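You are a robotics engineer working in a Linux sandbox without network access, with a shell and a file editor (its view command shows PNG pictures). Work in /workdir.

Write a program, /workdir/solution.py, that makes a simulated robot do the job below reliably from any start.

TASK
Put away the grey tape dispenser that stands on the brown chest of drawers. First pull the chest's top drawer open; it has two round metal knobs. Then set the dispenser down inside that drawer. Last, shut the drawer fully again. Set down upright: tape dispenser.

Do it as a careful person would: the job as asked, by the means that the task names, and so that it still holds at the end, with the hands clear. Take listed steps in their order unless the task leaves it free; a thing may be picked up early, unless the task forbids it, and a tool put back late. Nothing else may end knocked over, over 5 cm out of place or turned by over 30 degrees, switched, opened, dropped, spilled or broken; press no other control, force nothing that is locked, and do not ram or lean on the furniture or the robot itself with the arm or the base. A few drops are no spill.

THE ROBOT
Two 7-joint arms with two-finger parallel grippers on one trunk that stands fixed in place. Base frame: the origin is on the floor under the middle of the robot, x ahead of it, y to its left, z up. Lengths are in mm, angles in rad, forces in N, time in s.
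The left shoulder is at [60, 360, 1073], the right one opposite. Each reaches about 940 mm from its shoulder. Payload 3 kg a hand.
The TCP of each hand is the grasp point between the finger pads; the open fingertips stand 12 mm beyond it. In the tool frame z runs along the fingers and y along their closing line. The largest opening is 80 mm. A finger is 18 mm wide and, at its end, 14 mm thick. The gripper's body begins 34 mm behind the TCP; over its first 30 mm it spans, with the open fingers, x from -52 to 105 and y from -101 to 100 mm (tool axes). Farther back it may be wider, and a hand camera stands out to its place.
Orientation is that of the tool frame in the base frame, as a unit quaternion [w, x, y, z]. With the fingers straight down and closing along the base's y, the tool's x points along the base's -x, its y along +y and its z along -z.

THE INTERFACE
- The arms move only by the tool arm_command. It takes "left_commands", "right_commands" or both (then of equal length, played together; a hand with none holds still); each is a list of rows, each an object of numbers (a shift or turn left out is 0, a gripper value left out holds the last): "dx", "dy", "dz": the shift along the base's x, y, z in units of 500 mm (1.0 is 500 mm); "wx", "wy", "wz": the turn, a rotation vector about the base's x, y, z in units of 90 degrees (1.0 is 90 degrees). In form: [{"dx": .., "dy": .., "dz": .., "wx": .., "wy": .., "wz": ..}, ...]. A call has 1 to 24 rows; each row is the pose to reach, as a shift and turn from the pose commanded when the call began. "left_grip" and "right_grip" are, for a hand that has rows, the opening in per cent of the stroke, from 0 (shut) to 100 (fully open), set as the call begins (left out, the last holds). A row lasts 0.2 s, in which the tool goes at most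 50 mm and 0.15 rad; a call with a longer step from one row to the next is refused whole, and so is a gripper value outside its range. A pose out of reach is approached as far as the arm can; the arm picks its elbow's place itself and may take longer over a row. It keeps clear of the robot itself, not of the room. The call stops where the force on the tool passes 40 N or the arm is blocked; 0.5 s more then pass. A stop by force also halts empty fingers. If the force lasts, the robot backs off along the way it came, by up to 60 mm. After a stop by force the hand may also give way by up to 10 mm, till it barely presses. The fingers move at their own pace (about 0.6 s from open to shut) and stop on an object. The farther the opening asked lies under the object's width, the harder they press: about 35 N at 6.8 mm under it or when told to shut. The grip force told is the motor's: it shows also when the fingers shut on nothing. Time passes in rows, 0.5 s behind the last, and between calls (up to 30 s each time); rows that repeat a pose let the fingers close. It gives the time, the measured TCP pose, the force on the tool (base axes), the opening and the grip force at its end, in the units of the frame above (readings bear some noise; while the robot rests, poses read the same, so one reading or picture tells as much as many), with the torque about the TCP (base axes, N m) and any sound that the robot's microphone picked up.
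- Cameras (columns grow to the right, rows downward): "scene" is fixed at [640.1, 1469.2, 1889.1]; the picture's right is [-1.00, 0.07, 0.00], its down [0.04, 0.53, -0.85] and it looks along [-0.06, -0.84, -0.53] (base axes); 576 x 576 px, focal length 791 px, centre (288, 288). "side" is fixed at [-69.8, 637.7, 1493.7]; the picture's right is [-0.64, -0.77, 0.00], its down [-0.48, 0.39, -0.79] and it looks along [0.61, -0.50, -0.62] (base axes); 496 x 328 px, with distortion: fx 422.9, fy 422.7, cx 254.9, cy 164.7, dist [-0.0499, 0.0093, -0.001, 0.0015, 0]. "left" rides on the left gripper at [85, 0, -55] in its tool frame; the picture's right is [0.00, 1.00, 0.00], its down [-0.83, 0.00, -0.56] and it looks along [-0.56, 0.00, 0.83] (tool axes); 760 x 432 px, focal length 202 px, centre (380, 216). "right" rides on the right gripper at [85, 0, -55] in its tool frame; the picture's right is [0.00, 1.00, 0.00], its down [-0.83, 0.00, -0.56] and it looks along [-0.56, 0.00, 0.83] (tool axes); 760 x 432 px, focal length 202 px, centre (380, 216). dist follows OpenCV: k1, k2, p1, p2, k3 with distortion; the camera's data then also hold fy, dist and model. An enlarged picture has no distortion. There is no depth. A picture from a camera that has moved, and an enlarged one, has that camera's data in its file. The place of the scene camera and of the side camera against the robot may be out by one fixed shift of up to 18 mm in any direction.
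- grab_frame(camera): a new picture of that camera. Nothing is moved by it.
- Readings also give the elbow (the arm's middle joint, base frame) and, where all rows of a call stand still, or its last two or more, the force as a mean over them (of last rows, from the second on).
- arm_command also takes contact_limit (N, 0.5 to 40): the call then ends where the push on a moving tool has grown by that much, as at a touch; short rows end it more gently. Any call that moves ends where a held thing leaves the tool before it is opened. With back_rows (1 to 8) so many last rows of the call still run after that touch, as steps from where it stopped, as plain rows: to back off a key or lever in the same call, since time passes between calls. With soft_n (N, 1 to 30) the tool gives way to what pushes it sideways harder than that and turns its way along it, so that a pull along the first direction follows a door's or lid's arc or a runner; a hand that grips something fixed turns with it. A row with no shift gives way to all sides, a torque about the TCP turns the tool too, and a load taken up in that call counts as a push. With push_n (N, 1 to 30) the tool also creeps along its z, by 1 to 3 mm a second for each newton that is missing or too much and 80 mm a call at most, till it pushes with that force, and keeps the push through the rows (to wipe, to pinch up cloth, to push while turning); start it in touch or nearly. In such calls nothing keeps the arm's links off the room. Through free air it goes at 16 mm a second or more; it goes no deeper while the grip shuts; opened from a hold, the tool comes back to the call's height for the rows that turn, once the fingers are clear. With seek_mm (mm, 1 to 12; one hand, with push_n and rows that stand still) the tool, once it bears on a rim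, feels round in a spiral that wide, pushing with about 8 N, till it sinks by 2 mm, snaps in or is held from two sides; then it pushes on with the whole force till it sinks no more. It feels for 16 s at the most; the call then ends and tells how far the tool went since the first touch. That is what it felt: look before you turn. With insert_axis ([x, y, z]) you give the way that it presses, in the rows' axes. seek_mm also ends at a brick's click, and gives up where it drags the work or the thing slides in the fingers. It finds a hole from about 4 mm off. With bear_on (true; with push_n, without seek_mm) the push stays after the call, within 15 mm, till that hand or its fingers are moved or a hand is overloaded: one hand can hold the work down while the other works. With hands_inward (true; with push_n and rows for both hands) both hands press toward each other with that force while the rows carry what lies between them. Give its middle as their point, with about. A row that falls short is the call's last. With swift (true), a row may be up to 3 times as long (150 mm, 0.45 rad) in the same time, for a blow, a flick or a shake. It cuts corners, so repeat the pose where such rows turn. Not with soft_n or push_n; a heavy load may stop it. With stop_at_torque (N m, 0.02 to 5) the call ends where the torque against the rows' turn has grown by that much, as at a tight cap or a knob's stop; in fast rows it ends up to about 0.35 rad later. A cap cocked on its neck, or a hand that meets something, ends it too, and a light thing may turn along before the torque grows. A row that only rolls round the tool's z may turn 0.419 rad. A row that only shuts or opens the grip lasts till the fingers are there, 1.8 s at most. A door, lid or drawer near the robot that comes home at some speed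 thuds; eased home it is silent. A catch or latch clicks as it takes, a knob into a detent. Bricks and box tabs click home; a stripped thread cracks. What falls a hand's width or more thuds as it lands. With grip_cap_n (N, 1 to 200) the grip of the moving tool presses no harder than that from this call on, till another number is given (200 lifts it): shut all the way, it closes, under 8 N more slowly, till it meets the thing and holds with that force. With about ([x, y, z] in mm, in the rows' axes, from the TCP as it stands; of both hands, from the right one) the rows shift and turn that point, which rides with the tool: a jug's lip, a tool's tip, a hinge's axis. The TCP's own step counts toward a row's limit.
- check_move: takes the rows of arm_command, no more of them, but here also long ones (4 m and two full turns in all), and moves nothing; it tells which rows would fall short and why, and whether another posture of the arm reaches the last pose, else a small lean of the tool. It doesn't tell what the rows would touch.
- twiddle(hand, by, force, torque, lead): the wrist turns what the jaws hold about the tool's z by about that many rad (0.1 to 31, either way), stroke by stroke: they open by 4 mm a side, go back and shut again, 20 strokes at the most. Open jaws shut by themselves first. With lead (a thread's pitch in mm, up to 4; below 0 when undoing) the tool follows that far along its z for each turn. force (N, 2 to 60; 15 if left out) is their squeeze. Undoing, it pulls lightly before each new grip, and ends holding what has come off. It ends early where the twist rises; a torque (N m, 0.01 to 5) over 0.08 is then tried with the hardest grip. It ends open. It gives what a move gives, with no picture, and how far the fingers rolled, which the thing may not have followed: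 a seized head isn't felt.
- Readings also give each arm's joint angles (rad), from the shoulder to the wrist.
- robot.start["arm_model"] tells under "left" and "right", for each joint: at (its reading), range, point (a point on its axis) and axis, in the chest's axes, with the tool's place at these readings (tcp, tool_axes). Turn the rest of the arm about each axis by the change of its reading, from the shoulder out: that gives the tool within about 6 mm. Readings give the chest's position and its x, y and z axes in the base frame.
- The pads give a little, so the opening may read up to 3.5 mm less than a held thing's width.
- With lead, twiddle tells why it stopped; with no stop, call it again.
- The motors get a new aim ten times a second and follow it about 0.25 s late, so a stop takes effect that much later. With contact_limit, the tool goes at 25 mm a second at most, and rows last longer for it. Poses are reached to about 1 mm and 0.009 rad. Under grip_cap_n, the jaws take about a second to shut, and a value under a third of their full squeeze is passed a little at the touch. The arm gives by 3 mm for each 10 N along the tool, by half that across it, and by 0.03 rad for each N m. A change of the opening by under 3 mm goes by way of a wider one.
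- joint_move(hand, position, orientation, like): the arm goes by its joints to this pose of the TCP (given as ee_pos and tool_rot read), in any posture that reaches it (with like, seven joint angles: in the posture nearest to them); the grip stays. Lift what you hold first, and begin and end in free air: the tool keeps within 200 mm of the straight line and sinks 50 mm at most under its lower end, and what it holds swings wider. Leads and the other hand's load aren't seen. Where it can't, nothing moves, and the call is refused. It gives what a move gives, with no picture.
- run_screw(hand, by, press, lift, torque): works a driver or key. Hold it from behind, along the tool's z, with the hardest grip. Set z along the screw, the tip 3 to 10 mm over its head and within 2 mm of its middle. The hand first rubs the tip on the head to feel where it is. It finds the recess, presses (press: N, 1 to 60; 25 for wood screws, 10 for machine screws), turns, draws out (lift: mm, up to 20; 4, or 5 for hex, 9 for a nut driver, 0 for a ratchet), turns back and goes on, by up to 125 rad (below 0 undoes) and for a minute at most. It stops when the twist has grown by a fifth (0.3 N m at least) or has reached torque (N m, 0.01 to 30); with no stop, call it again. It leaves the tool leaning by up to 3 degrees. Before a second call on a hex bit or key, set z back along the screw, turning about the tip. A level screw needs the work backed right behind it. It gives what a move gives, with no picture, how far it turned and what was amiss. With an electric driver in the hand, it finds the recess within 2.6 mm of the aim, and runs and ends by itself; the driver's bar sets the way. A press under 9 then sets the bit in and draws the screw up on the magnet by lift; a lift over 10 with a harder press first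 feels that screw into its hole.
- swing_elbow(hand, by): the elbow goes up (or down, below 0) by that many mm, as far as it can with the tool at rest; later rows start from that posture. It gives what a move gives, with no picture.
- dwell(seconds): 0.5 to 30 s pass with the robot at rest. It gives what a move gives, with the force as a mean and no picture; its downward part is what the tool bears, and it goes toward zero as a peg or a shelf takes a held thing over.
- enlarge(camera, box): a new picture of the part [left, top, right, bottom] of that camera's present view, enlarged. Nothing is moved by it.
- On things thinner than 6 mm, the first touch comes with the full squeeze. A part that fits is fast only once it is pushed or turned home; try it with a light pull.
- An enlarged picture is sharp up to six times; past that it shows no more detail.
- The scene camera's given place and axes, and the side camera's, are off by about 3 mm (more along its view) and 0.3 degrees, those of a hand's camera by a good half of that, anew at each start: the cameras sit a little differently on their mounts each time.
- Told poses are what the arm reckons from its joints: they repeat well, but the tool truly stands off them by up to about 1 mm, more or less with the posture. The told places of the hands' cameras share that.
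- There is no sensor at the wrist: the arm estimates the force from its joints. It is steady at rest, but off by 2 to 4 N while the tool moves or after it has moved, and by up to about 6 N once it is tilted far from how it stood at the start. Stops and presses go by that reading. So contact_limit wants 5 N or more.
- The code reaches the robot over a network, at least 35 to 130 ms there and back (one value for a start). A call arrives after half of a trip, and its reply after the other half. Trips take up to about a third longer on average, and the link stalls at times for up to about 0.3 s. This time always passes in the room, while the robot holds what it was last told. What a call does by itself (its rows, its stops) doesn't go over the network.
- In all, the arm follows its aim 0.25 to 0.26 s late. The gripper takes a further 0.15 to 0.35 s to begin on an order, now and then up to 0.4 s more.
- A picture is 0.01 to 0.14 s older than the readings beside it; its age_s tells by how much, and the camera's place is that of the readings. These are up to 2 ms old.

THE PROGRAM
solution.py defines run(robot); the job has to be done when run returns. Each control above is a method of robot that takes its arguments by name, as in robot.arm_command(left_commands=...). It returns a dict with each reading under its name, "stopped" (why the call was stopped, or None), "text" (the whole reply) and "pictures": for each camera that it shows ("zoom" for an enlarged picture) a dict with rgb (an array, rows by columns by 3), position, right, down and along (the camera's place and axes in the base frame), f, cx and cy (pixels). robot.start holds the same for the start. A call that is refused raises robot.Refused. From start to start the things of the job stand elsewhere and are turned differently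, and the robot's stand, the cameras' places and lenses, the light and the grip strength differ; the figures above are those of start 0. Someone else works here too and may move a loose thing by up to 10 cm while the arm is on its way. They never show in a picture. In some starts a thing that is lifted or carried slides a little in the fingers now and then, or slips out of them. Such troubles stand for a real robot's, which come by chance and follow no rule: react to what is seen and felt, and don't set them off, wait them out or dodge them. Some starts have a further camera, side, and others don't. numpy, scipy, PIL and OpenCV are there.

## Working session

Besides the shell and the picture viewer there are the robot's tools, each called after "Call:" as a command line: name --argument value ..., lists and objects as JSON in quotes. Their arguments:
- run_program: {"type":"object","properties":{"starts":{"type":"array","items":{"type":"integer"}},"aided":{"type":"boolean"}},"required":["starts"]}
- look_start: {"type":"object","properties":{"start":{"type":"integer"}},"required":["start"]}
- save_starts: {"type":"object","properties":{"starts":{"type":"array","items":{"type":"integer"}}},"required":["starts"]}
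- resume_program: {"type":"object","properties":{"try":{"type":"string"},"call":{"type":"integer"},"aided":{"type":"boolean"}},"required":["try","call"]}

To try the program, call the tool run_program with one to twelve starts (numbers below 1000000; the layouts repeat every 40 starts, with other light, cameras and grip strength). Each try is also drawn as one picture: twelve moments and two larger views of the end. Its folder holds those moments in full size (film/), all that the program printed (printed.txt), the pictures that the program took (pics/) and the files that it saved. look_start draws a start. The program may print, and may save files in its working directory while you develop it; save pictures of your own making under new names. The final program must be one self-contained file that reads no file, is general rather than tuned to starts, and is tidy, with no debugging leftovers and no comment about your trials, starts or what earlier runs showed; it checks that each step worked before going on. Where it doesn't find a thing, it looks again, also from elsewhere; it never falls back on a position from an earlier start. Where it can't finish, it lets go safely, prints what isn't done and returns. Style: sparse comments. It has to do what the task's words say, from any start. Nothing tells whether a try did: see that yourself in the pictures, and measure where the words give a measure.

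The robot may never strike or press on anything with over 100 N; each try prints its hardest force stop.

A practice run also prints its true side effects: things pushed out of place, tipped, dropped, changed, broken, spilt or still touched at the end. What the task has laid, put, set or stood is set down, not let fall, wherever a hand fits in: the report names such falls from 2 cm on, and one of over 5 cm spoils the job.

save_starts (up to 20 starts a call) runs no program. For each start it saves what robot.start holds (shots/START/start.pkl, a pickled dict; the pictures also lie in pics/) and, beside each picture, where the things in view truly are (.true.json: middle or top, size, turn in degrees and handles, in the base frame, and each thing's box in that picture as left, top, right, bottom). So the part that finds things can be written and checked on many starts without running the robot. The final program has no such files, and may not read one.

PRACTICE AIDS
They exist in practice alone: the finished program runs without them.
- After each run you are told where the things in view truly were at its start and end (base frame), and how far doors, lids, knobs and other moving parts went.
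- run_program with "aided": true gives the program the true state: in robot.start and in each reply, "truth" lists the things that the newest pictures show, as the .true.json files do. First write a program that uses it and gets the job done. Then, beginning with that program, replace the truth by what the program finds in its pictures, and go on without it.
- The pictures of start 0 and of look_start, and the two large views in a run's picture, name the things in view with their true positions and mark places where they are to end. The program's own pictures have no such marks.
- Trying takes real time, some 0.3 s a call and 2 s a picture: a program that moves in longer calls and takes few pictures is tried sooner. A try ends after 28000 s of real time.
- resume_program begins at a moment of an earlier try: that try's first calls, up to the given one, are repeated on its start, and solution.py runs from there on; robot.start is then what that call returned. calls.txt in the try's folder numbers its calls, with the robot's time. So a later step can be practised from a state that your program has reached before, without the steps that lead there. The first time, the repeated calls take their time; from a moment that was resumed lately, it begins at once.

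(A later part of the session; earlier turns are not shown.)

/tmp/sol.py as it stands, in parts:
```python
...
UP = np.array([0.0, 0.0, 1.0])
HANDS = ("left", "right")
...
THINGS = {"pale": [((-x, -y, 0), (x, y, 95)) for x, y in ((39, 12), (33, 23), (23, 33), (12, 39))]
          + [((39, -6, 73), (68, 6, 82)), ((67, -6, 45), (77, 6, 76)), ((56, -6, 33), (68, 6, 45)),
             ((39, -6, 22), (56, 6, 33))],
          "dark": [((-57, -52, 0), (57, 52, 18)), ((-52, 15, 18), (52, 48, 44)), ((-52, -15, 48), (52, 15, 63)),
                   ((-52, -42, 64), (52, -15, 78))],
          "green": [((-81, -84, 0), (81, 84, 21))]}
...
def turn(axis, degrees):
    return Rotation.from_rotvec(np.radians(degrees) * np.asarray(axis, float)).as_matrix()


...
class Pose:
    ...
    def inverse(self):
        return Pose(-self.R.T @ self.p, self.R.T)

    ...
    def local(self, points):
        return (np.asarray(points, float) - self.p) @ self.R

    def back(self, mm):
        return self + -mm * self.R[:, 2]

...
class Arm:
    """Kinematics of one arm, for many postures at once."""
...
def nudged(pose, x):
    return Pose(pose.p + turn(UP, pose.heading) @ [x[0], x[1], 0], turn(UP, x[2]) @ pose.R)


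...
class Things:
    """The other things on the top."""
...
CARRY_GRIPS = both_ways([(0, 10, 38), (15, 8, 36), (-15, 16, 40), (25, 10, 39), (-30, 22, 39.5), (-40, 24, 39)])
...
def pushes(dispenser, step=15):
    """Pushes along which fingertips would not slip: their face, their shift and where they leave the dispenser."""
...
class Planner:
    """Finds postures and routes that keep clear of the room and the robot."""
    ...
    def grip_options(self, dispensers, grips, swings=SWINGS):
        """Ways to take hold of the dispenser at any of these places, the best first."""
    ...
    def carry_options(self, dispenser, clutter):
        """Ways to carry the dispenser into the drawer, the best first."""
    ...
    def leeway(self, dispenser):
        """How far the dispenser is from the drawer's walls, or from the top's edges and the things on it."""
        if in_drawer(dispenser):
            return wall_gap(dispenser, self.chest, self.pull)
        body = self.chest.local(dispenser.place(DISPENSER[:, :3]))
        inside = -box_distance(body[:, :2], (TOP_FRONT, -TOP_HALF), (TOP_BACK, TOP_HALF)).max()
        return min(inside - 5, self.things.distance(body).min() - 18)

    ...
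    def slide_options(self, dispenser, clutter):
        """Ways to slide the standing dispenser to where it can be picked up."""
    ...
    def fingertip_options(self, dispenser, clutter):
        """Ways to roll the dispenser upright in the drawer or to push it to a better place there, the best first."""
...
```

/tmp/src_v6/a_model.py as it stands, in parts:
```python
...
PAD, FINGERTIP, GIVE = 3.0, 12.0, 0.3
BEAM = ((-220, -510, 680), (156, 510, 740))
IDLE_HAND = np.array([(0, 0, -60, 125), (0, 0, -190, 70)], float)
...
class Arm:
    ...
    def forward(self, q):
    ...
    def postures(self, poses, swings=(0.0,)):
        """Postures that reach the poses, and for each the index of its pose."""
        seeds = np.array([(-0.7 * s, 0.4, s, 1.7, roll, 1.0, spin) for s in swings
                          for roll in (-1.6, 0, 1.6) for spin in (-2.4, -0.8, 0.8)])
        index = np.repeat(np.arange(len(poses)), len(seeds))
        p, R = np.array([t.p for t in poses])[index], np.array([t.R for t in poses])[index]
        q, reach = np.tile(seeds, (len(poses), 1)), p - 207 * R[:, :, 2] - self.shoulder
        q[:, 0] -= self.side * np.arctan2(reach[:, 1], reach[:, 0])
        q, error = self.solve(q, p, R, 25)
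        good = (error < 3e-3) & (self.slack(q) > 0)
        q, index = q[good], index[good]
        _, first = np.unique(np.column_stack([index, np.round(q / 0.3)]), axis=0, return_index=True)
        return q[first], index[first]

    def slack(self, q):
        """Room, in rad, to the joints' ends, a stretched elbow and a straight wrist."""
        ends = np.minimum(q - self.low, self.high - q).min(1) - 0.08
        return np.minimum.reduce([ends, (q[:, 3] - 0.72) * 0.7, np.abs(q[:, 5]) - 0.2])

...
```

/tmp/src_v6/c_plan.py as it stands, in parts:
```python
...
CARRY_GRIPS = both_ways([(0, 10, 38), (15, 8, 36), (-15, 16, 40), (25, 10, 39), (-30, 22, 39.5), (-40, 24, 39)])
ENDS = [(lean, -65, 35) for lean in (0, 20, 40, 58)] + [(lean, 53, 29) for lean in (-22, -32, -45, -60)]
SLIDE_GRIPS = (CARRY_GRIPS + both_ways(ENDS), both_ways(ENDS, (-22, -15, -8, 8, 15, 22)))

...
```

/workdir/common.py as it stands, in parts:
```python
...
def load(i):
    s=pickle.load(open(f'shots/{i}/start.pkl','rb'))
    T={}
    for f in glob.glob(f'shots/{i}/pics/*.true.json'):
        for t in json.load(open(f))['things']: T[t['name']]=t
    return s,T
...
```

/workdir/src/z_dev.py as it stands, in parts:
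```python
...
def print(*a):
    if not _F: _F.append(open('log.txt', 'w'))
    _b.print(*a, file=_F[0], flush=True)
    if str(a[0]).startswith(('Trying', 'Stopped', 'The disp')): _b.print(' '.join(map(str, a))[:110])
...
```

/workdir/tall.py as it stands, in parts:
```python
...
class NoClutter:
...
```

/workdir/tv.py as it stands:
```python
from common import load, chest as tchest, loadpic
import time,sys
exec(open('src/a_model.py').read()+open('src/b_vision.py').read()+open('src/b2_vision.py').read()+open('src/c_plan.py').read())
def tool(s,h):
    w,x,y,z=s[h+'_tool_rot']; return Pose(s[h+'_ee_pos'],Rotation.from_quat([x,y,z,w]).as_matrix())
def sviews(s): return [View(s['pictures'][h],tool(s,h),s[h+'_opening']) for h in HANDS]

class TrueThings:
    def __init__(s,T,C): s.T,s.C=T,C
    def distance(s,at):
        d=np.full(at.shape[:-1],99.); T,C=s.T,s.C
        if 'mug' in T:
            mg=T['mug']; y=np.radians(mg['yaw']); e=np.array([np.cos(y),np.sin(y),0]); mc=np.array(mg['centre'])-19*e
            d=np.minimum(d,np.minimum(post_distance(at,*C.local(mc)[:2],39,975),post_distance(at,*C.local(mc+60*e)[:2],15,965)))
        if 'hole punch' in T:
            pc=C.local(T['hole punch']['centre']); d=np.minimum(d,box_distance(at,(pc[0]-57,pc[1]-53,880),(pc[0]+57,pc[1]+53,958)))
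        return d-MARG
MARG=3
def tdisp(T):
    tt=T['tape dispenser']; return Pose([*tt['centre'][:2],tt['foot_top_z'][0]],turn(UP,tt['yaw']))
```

View /workdir/runs/033_start81/film/11_165s.png

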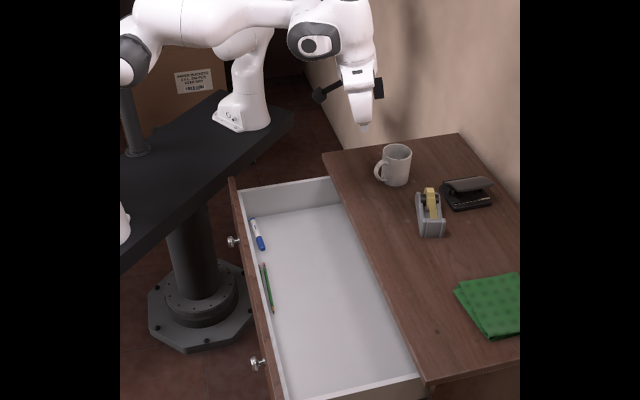

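```bash
cd /workdir && cat > tmove.py <<'E'
"""offline: dispenser moved by somebody; can the planner get it into a carry?"""
from tv import *
from tall import NoClutter
from multiprocessing import Pool
np.set_printoptions(suppress=True,linewidth=200,precision=0)
PULL={k:260 for k in (0,3,20,24,29,30,34)}
def mkthings(T,C):
    t=Things.__new__(Things); t.found=[]
    for sh,name in dict(pale='mug',dark='hole punch',green='folded cleaning cloth').items():
        if name in T: t.found.append((C.inverse()@nudged(Pose([*T[name]['centre'][:2],880],turn(UP,T[name]['yaw'])),(-19*(sh=='pale'),0,0)),THINGS[sh]))
    loc={}
    if 'folded cleaning cloth' not in T: t.found.append((Pose([242,-270,880],turn(UP,-90)),THINGS['green']))
    if 'hole punch' not in T and 'mug' in T:
        m=C.local(T['mug']['centre']); t.found.append((Pose([m[0]+173,m[1]-120,880],np.eye(3)),THINGS['dark']))
    return t
def setup(k):
    rng=np.random.default_rng(k); n=k%40; s,T=load(n); C=Pose(*tchest(T))
    P=Planner({h:Arm(s,h) for h in HANDS},C); P.pull=PULL.get(n,300); P.things=mkthings(T,C); cl=NoClutter(C,P.pull); D0=tdisp(T)
    while True:
        a=rng.uniform(0,2*np.pi); D=nudged(D0+rng.uniform(55,100)*np.array([np.cos(a),np.sin(a),0]),(0,0,rng.uniform(-15,15)))
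        if P.leeway(D)>5: return rng,n,C,P,cl,D
def one(k,verbose=False):
    rng,n,C,P,cl,D=setup(k)
    def d(D):
        sh=min((a.shoulder for a in P.arms.values()),key=lambda s:np.linalg.norm(D.p-s)); v=D.p-sh
        return '%s far%.0f ang%.0f gap%.0f'%(C.local(D.p)[:2],np.linalg.norm(v[:2]),(D.heading-np.degrees(np.arctan2(v[1],v[0]))+180)%360-180,P.leeway(D))
    out=[d(D)]; tm=0
    for step in range(8):
        t0=time.time()
        if P.grip_options([D],CARRY_GRIPS) and (FAST or P.carry_options(D,cl)): out.append('OK'); break
        o=P.slide_options(D,cl)
        if o: D=o[0][-1]; out.append('slide%d'%abs(o[0][-2].roll))
        else:
            o=P.fingertip_options(D,cl) if PUSH else []
            if not o: out.append('STUCK'); break
            _,hand,q,route,rolling=o[0]
            tip=route[1].back(-12).p; shift=route[2].p-route[1].p
            best=min(pushes(D),key=lambda p:np.linalg.norm((p[0]-tip-p[1]*20)[:2])+np.linalg.norm(p[2]+7*p[1]-shift)*3); D=best[3]; out.append('push%.0f'%np.linalg.norm(best[2]))
        D=nudged(D,rng.normal(size=3)*[2,2,3]); tm=max(tm,time.time()-t0)
        if PUSH: out.append('('+d(D)+')')
    return ' '.join(map(str,[k,'lay',n,*out,'| max %.0fs'%tm]))
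FAST=True; PUSH='P' in sys.argv[1:2]
if __name__=='__main__':
    cv2.setNumThreads(1)
    ks=eval(sys.argv[2])
    for l in Pool(2).imap(one,ks): print(l,flush=True)
E
OMP_NUM_THREADS=1 timeout 570 python tmove.py - "range(480)" > /tmp/mv.txt; wc -l /tmp/mv.txt; grep -c slide /tmp/mv.txt; grep -c "slide22" /tmp/mv.txt; grep -v OK /tmp/mv.txt
```

```text
480 /tmp/mv.txt
113
6
26 lay 26 [110. -49.] far946 ang113 gap70 STUCK | max 0s
41 lay 1 [193. -98.] far954 ang92 gap15 STUCK | max 0s
53 lay 13 [213. -58.] far999 ang174 gap71 STUCK | max 0s
65 lay 25 [263. -81.] far979 ang-169 gap34 STUCK | max 0s
66 lay 26 [  62. -155.] far955 ang112 gap19 STUCK | max 0s
93 lay 13 [198. -61.] far986 ang179 gap70 STUCK | max 0s
106 lay 26 [  71. -118.] far944 ang112 gap30 STUCK | max 0s
133 lay 13 [193. -63.] far983 ang176 gap66 STUCK | max 0s
138 lay 18 [199. -72.] far926 ang69 gap47 STUCK | max 0s
143 lay 23 [188. 181.] far445 ang-121 gap10 STUCK | max 0s
147 lay 27 [258.  92.] far916 ang83 gap16 STUCK | max 0s
173 lay 13 [220. -27.] far979 ang-146 gap100 STUCK | max 0s
181 lay 21 [170. 159.] far496 ang57 gap13 STUCK | max 0s
201 lay 1 [203. -78.] far953 ang102 gap32 STUCK | max 0s
205 lay 5 [345. -88.] far962 ang-140 gap46 STUCK | max 0s
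218 lay 18 [213. -50.] far930 ang73 gap37 STUCK | max 0s
226 lay 26 [ 79. -36.] far913 ang105 gap35 STUCK | max 0s
266 lay 26 [102. -37.] far934 ang130 gap53 STUCK | max 0s
275 lay 35 [165. -89.] far902 ang-102 gap31 STUCK | max 0s
306 lay 26 [  98. -101.] far960 ang111 gap43 STUCK | max 0s
333 lay 13 [173. -89.] far976 ang-176 gap46 STUCK | max 0s
346 lay 26 [ 99. -19.] far924 ang104 gap56 STUCK | max 0s
372 lay 12 [168.  39.] far918 ang-107 gap40 STUCK | max 0s
409 lay 9 [171. 191.] far760 ang-17 gap19 STUCK | max 0s
413 lay 13 [215. -37.] far985 ang-153 gap85 STUCK | max 0s
441 lay 1 [220.  19.] far916 ang144 gap16 STUCK | max 0s
461 lay 21 [160. 159.] far490 ang47 gap8 STUCK | max 0s
```

```bash
cd /workdir && python - <<'E'
def edit(p, pairs):
    s=open(p).read()
    for a,b in pairs:
        assert s.count(a)==1,(a,s.count(a))
        s=s.replace(a,b)
    open(p,'w').write(s)
edit('src/a_model.py',[
('''    def slack(self, q):''','''    def overreach(self, p, R):
        """How far the wrist would be beyond the stretched arm's end, with the tool at these poses."""
        way = p - WRIST_BACK * R[..., 2] - self.shoulder
        along = np.sum(way * R[..., 2], -1)
        across = np.linalg.norm(way - along[..., None] * R[..., 2], axis=-1)
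        return np.hypot(along, across - WRIST_ASIDE) - ARM_LENGTH

    def slack(self, q):'''),
("p - 207 * R[:, :, 2] - self.shoulder","p - WRIST_BACK * R[:, :, 2] - self.shoulder"),
("BEAM = (","WRIST_BACK, WRIST_ASIDE, ARM_LENGTH = 207.0, 88.0, 719.0\nBEAM = ("),
])
edit('src/c_plan.py',[
('''ENDS = [(lean, -65, 35) for lean in (0, 20, 40, 58)] + [(lean, 53, 29) for lean in (-22, -32, -45, -60)]
''','''ENDS = [(lean, -65, 35) for lean in (0, 20, 40, 58, 72)] + [(lean, 53, 29) for lean in (-22, -32, -45, -60)]
ENDS += [(-60, 62, 21), (-74, 62, 21)]
'''),
])
E
cat > /tmp/tr.py <<'E'
import sys; sys.path.insert(0,'/workdir')
from tv import *
np.set_printoptions(suppress=True,precision=1,linewidth=200)
s,T=load(1); A=Arm(s,'right'); rng=np.random.default_rng(0)
q=rng.uniform(A.low,A.high,(200000,7)); q=q[A.slack(q)>0]; p,R,pts,ax=A.forward(q)
print(A.low,A.high, A.shoulder, A.point)
print('wrist back', np.median(np.sum((p-pts[:,5])*R[:,:,2],1)), 'max overreach', A.overreach(p,R).max(), np.percentile(A.overreach(p,R),[99,99.9]))
E
python /tmp/tr.py; OMP_NUM_THREADS=1 python tmove.py - "[$(grep -v OK /tmp/mv.txt | cut -d' ' -f1 | tr '\n' ',')]"
```

```text
[-2.9 -1.7 -2.9  0.1 -2.9 -0.6 -3.6] [2.9 1.7 2.9 3.  2.9 3.1 2.1] [  59.9 -360.1 1073.1] [[  59.9 -360.1 1073.1]
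 [  59.9 -360.1 1073.1]
 [ -18.5 -362.5 1379.2]
 [  61.1 -354.5 1399.6]
 [ 445.3 -318.6 1326.7]
 [ 445.3 -318.6 1326.7]
 [ 532.9 -310.8 1219.6]]
wrist back 207.04105693332127 max overreach -5.411998000654421 [-9.4 -6.4]
26 lay 26 [110. -49.] far946 ang113 gap70 STUCK | max 0s
41 lay 1 [193. -98.] far954 ang92 gap15 STUCK | max 0s
53 lay 13 [213. -58.] far999 ang174 gap71 STUCK | max 0s
65 lay 25 [263. -81.] far979 ang-169 gap34 STUCK | max 0s
66 lay 26 [  62. -155.] far955 ang112 gap19 STUCK | max 0s
93 lay 13 [198. -61.] far986 ang179 gap70 STUCK | max 0s
106 lay 26 [  71. -118.] far944 ang112 gap30 STUCK | max 0s
133 lay 13 [193. -63.] far983 ang176 gap66 STUCK | max 0s
138 lay 18 [199. -72.] far926 ang69 gap47 STUCK | max 0s
143 lay 23 [188. 181.] far445 ang-121 gap10 STUCK | max 0s
147 lay 27 [258.  92.] far916 ang83 gap16 STUCK | max 0s
173 lay 13 [220. -27.] far979 ang-146 gap100 STUCK | max 0s
181 lay 21 [170. 159.] far496 ang57 gap13 STUCK | max 0s
201 lay 1 [203. -78.] far953 ang102 gap32 STUCK | max 0s
205 lay 5 [345. -88.] far962 ang-140 gap46 STUCK | max 0s
218 lay 18 [213. -50.] far930 ang73 gap37 STUCK | max 0s
226 lay 26 [ 79. -36.] far913 ang105 gap35 STUCK | max 0s
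266 lay 26 [102. -37.] far934 ang130 gap53 STUCK | max 0s
275 lay 35 [165. -89.] far902 ang-102 gap31 STUCK | max 0s
306 lay 26 [  98. -101.] far960 ang111 gap43 STUCK | max 0s
333 lay 13 [173. -89.] far976 ang-176 gap46 STUCK | max 0s
346 lay 26 [ 99. -19.] far924 ang104 gap56 STUCK | max 0s
372 lay 12 [168.  39.] far918 ang-107 gap40 STUCK | max 0s
409 lay 9 [171. 191.] far760 ang-17 gap19 STUCK | max 0s
413 lay 13 [215. -37.] far985 ang-153 gap85 STUCK | max 0s
441 lay 1 [220.  19.] far916 ang144 gap16 STUCK | max 0s
461 lay 21 [160. 159.] far490 ang47 gap8 STUCK | max 0s
```

```bash
cd /workdir && ls && cat build.sh && wc -l src/*.py && diff -r src /tmp/src_v6 | head -100
```

```text
b2.sh
bench.py
brief.sh
build.sh
col1.py
common.py
keep
kin0.py
lib0.py
mkres.py
mont.py
pics
runs
shots
solution.py
src
start0
study1.py
study2.py
study3.py
summ.py
t1.py
t2.py
t3.py
t4.py
t5.py
t6.py
t7.py
t8.py
t9.py
tall.py
tfit.py
tgain.py
th.py
tlie.py
tlie2.py
tlie3.py
tmove.py
tov.py
tov2.py
tov3.py
tpull.py
tpush.py
tpush2.py
tpush3.py
tshow.py
tth.py
tv.py
tview.py
#!/bin/bash
cd /workdir; cat src/a_model.py src/b_vision.py src/b2_vision.py src/c_plan.py src/d_job.py > /tmp/sol.py
[ -n "$1" ] && cat src/z_dev.py >> /tmp/sol.py
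[ -n "$1" ] && [ "$1" != dev ] && cat src/z_$1.py >> /tmp/sol.py
python -c "import ast;ast.parse(open('/tmp/sol.py').read())" && cp /tmp/sol.py solution.py; wc -l solution.py
  198 src/a_model.py
  264 src/b2_vision.py
  138 src/b_vision.py
  374 src/c_plan.py
  370 src/d_job.py
   72 src/z_dev.py
   27 src/z_drop.py
   17 src/z_exp.py
   17 src/z_res.py
 1477 total
diff -r src/a_model.py /tmp/src_v6/a_model.py
44d43
< WRIST_BACK, WRIST_ASIDE, ARM_LENGTH = 207.0, 88.0, 719.0
158c157
<         q, reach = np.tile(seeds, (len(poses), 1)), p - WRIST_BACK * R[:, :, 2] - self.shoulder
---
>         q, reach = np.tile(seeds, (len(poses), 1)), p - 207 * R[:, :, 2] - self.shoulder
165,171d163
< 
<     def overreach(self, p, R):
<         """How far the wrist would be beyond the stretched arm's end, with the tool at these poses."""
<         way = p - WRIST_BACK * R[..., 2] - self.shoulder
<         along = np.sum(way * R[..., 2], -1)
<         across = np.linalg.norm(way - along[..., None] * R[..., 2], axis=-1)
<         return np.hypot(along, across - WRIST_ASIDE) - ARM_LENGTH
diff -r src/c_plan.py /tmp/src_v6/c_plan.py
30,31c30
< ENDS = [(lean, -65, 35) for lean in (0, 20, 40, 58, 72)] + [(lean, 53, 29) for lean in (-22, -32, -45, -60)]
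< ENDS += [(-60, 62, 21), (-74, 62, 21)]
---
> ENDS = [(lean, -65, 35) for lean in (0, 20, 40, 58)] + [(lean, 53, 29) for lean in (-22, -32, -45, -60)]
diff -r src/z_dev.py /tmp/src_v6/z_dev.py
28c28
<         print('  %.1f %s %s' % (r['clock'], control[:5], h[0]), self.pose(h).p, 'F', self.force(h), 'op', self.opening(h), 'ff', self.state[h + '_finger_force'], 'T%s' % _TRUTH.get('tape dispenser', {}).get('tilt'), 'q', self.joints(h), np.round(a['like'], 1) if 'like' in a else '', extra or '', r['stopped'] or '', 'SHORT' if 'short' in r['text'] or 'reach' in r['text'] else '')
---
>         print('  %.1f %s %s' % (r['clock'], control[:5], h[0]), self.pose(h).p, 'F', self.force(h), 'op', self.opening(h), 'T%s' % _TRUTH.get('tape dispenser', {}).get('tilt'), 'q', self.joints(h), np.round(a['like'], 1) if 'like' in a else '', extra or '', r['stopped'] or '', 'SHORT' if 'short' in r['text'] or 'reach' in r['text'] else '')
```

```bash
cd /workdir && cat src/a_model.py
```

```text
"""Put the tape dispenser away in the chest's top drawer and shut the drawer again."""
import copy
import functools
import itertools
from collections import Counter
from typing import NamedTuple

import cv2
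import numpy as np
from scipy import ndimage, optimize
from scipy.spatial.transform import Rotation

UP = np.array([0.0, 0.0, 1.0])
HANDS = ("left", "right")

# The chest, in its own frame: x into it from the knobs' rims, y to the left, z from the floor.
TOP_Z, TOP_FRONT, TOP_BACK, TOP_HALF = 880.0, 13.0, 459.0, 398.0
KNOB_Y, KNOB_Z, KNOB_RADIUS, KNOB_DEPTH = 201.0, 769.0, 17.3, 6.5
FACE_X, FRONT_TOP, BEVEL = 23.0, 855.0, 4.0
INSIDE_X, INSIDE_HALF, FLOOR_Z = 58.0, 335.0, 715.0
PULLS, USUAL_PULL = (335.0, 300.0, 280.0, 260.0, 240.0, 220.0), 300.0
TALLEST, HOVER_Z = 110.0, 1060.0

# The dispenser, in its own frame: x from the cutter to the roll, z up from its foot.
HALF_LENGTH, HALF_WIDTH = 75.0, 29.0
WALL = np.array([(-75, 0), (75, 0), (75, 18), (69, 30), (55, 39), (33, 50), (0, 36), (-36, 30),
                 (-50, 36), (-60, 54), (-75, 54)], float)
ROLL_AT, ROLL_RADIUS, TAPE_HALF, CUTTER = np.array([26.5, 39.0]), 32.5, 9.5, np.array([-66.0, 56.0])

# Mug, hole punch and cloth, by the shade they show in, as boxes in their own frames.
THINGS = {"pale": [((-x, -y, 0), (x, y, 95)) for x, y in ((39, 12), (33, 23), (23, 33), (12, 39))]
          + [((39, -6, 73), (68, 6, 82)), ((67, -6, 45), (77, 6, 76)), ((56, -6, 33), (68, 6, 45)),
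             ((39, -6, 22), (56, 6, 33))],
          "dark": [((-57, -52, 0), (57, 52, 18)), ((-52, 15, 18), (52, 48, 44)), ((-52, -15, 48), (52, 15, 63)),
                   ((-52, -42, 64), (52, -15, 78))],
          "green": [((-81, -84, 0), (81, 84, 21))]}

# The walls and the shelf, as boxes in the chest's frame.
SURROUNDINGS = (((440, -3000, 0), (900, 3000, 3000)), ((-3000, -1500, 0), (900, -1070, 3000)),
                ((-1500, -1500, 0), (-470, -650, 3000)))

# The robot: its pads and fingertips beyond the TCP, the arm's give in mm per N, and parts to keep clear of.
PAD, FINGERTIP, GIVE = 3.0, 12.0, 0.3
WRIST_BACK, WRIST_ASIDE, ARM_LENGTH = 207.0, 88.0, 719.0
BEAM = ((-220, -510, 680), (156, 510, 740))
IDLE_HAND = np.array([(0, 0, -60, 125), (0, 0, -190, 70)], float)
CAMERA_AT = np.array([85.0, 0.0, -55.0])

GOOD_FIT, MARGIN = 0.42, 6.0


class Failure(Exception):
    pass


def unit(v):
    return v / np.linalg.norm(v, axis=-1, keepdims=True)


def turn(axis, degrees):
    return Rotation.from_rotvec(np.radians(degrees) * np.asarray(axis, float)).as_matrix()


def rotvec(matrix):
    return Rotation.from_matrix(matrix).as_rotvec()


class Pose:
    def __init__(self, p, R):
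        self.p, self.R = np.array(p, float), np.array(R, float)

    def __matmul__(self, other):
        return Pose(self.p + self.R @ other.p, self.R @ other.R)

    def __add__(self, shift):
        return Pose(self.p + shift, self.R)

    def inverse(self):
        return Pose(-self.R.T @ self.p, self.R.T)

    def place(self, points):
        return np.asarray(points, float) @ self.R.T + self.p

    def local(self, points):
        return (np.asarray(points, float) - self.p) @ self.R

    def back(self, mm):
        return self + -mm * self.R[:, 2]

    def toward(self, other, part):
        R = Rotation.from_rotvec(part * rotvec(other.R @ self.R.T)).as_matrix() @ self.R
        return Pose(self.p + part * (other.p - self.p), R)

    def gap(self, other):
        return np.linalg.norm([other.p - self.p, rotvec(other.R @ self.R.T)], axis=1)

    @property
    def heading(self):
        return np.degrees(np.arctan2(self.R[1, 0], self.R[0, 0]))


def leaning(degrees, camera_ahead=False):
    """Tool axes with the fingers pointing down and so far toward +x, closing along y."""
    return turn([0, 1, 0], 180 - degrees) @ turn(UP, 180 * camera_ahead)


def hand_spheres(opening):
    spheres = [(0, y, z, r) for y in np.linspace(-82, 82, 9) for z, r in ((-54, 21), (-92, 28))]
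    spheres += [(-50, y, z, 5) for y in (-14, 14) for z in (-50, -80)]
    spheres += [(94, 0, -67, 20), (60, 0, -85, 12), (0, 60, -130, 34), (0, -60, -130, 34)]
    spheres += [(0, 0, z, 46) for z in (-140, -175, -210, -250)]
    spheres += [(0, s * (opening / 2 + y), z, r) for s in (-1, 1) for y, z, r in ((6, 3, 10), (15, -22, 12))]
    return np.array(spheres, float)


class Arm:
    """Kinematics of one arm, for many postures at once."""

    def __init__(self, start, hand):
        model, origin = start["arm_model"][hand], np.array(start["chest position"])
        self.side = 1 if hand == "left" else -1
        self.at = np.array(model["at"])
        self.low, self.high = np.array(model["range"]).T
        self.point, self.axis = np.array(model["point"]) + origin, unit(np.array(model["axis"]))
        self.cross = [np.cross(np.eye(3), a) for a in self.axis]
        self.tcp = np.array(model["tcp"]) + origin
        self.tool = Rotation.from_matrix(np.array(model["tool_axes"]).T).as_matrix()
        self.shoulder = self.point[0]

    def forward(self, q):
        R, t, points, axes = np.tile(np.eye(3), (len(q), 1, 1)), np.zeros((len(q), 3)), [], []
        for j, K in enumerate(self.cross):
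            points.append(R @ self.point[j] + t)
            axes.append(R @ self.axis[j])
            d = (q[:, j] - self.at[j])[:, None, None]
            R = R @ (np.eye(3) + np.sin(d) * K + (1 - np.cos(d)) * (K @ K))
            t = points[-1] - R @ self.point[j]
        return R @ self.tcp + t, R @ self.tool, np.stack(points, 1), np.stack(axes, 1)

    def solve(self, q, p, R, rounds):
        for left in range(rounds, -1, -1):
            p0, R0, points, axes = self.forward(q)
            error = np.hstack([(p - p0) / 300, rotvec(R @ R0.transpose(0, 2, 1))])
            size = np.linalg.norm(error, axis=1)
            if not left:
                return q, size
            J = np.concatenate([np.cross(axes, p0[:, None] - points) / 300, axes], 2)
            error *= np.minimum(1, 0.4 / (size + 1e-9))[:, None]
            step = J @ np.linalg.solve(J.transpose(0, 2, 1) @ J + 1e-3 * np.eye(6), error[..., None])
            q = np.clip(q + step[..., 0], self.low, self.high)

    def postures(self, poses, swings=(0.0,)):
        """Postures that reach the poses, and for each the index of its pose."""
        seeds = np.array([(-0.7 * s, 0.4, s, 1.7, roll, 1.0, spin) for s in swings
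                          for roll in (-1.6, 0, 1.6) for spin in (-2.4, -0.8, 0.8)])
        index = np.repeat(np.arange(len(poses)), len(seeds))
        p, R = np.array([t.p for t in poses])[index], np.array([t.R for t in poses])[index]
        q, reach = np.tile(seeds, (len(poses), 1)), p - WRIST_BACK * R[:, :, 2] - self.shoulder
        q[:, 0] -= self.side * np.arctan2(reach[:, 1], reach[:, 0])
        q, error = self.solve(q, p, R, 25)
        good = (error < 3e-3) & (self.slack(q) > 0)
        q, index = q[good], index[good]
        _, first = np.unique(np.column_stack([index, np.round(q / 0.3)]), axis=0, return_index=True)
        return q[first], index[first]

    def overreach(self, p, R):
        """How far the wrist would be beyond the stretched arm's end, with the tool at these poses."""
        way = p - WRIST_BACK * R[..., 2] - self.shoulder
        along = np.sum(way * R[..., 2], -1)
        across = np.linalg.norm(way - along[..., None] * R[..., 2], axis=-1)
        return np.hypot(along, across - WRIST_ASIDE) - ARM_LENGTH

    def slack(self, q):
        """Room, in rad, to the joints' ends, a stretched elbow and a straight wrist."""
        ends = np.minimum(q - self.low, self.high - q).min(1) - 0.08
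        return np.minimum.reduce([ends, (q[:, 3] - 0.72) * 0.7, np.abs(q[:, 5]) - 0.2])

    def spheres(self, q, tool_spheres):
        """Centres and radii of the tool's spheres, then of the wrist's, forearm's and elbow's."""
        p, R, points, axes = self.forward(q)
        wrist, elbow, inward = points[:, 5], points[:, 3], -self.side * axes[:, 5]
        forearm = axes[:, 4] * np.sum(axes[:, 4] * (elbow - wrist), 1, keepdims=True)
        links = [(wrist - 15 * inward, 55), (wrist + 75 * inward, 52), (wrist + 0.3 * forearm + 65 * inward, 45),
                 (wrist + 0.55 * forearm, 62), (wrist + 0.8 * forearm, 62), (elbow + 45 * axes[:, 3], 68),
                 (elbow - 45 * axes[:, 3], 68), (points[:, 2] + 0.35 * (points[:, 1] - points[:, 2]), 68)]
        tool = p[:, None] + tool_spheres[:, :3] @ R.transpose(0, 2, 1)
        centres = np.concatenate([tool, np.stack([c for c, _ in links], 1)], 1)
        return centres, np.append(tool_spheres[:, 3], [r for _, r in links])


def box_distance(points, low, high):
    d = np.maximum(np.array(low) - points, points - np.array(high))
    return np.linalg.norm(np.maximum(d, 0), axis=-1) + np.minimum(d.max(-1), 0)


def post_distance(points, x, y, radius, top):
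    side, over = np.hypot(points[..., 0] - x, points[..., 1] - y) - radius, points[..., 2] - top
    return np.hypot(np.maximum(side, 0), np.maximum(over, 0)) + np.minimum(np.maximum(side, over), 0)
```

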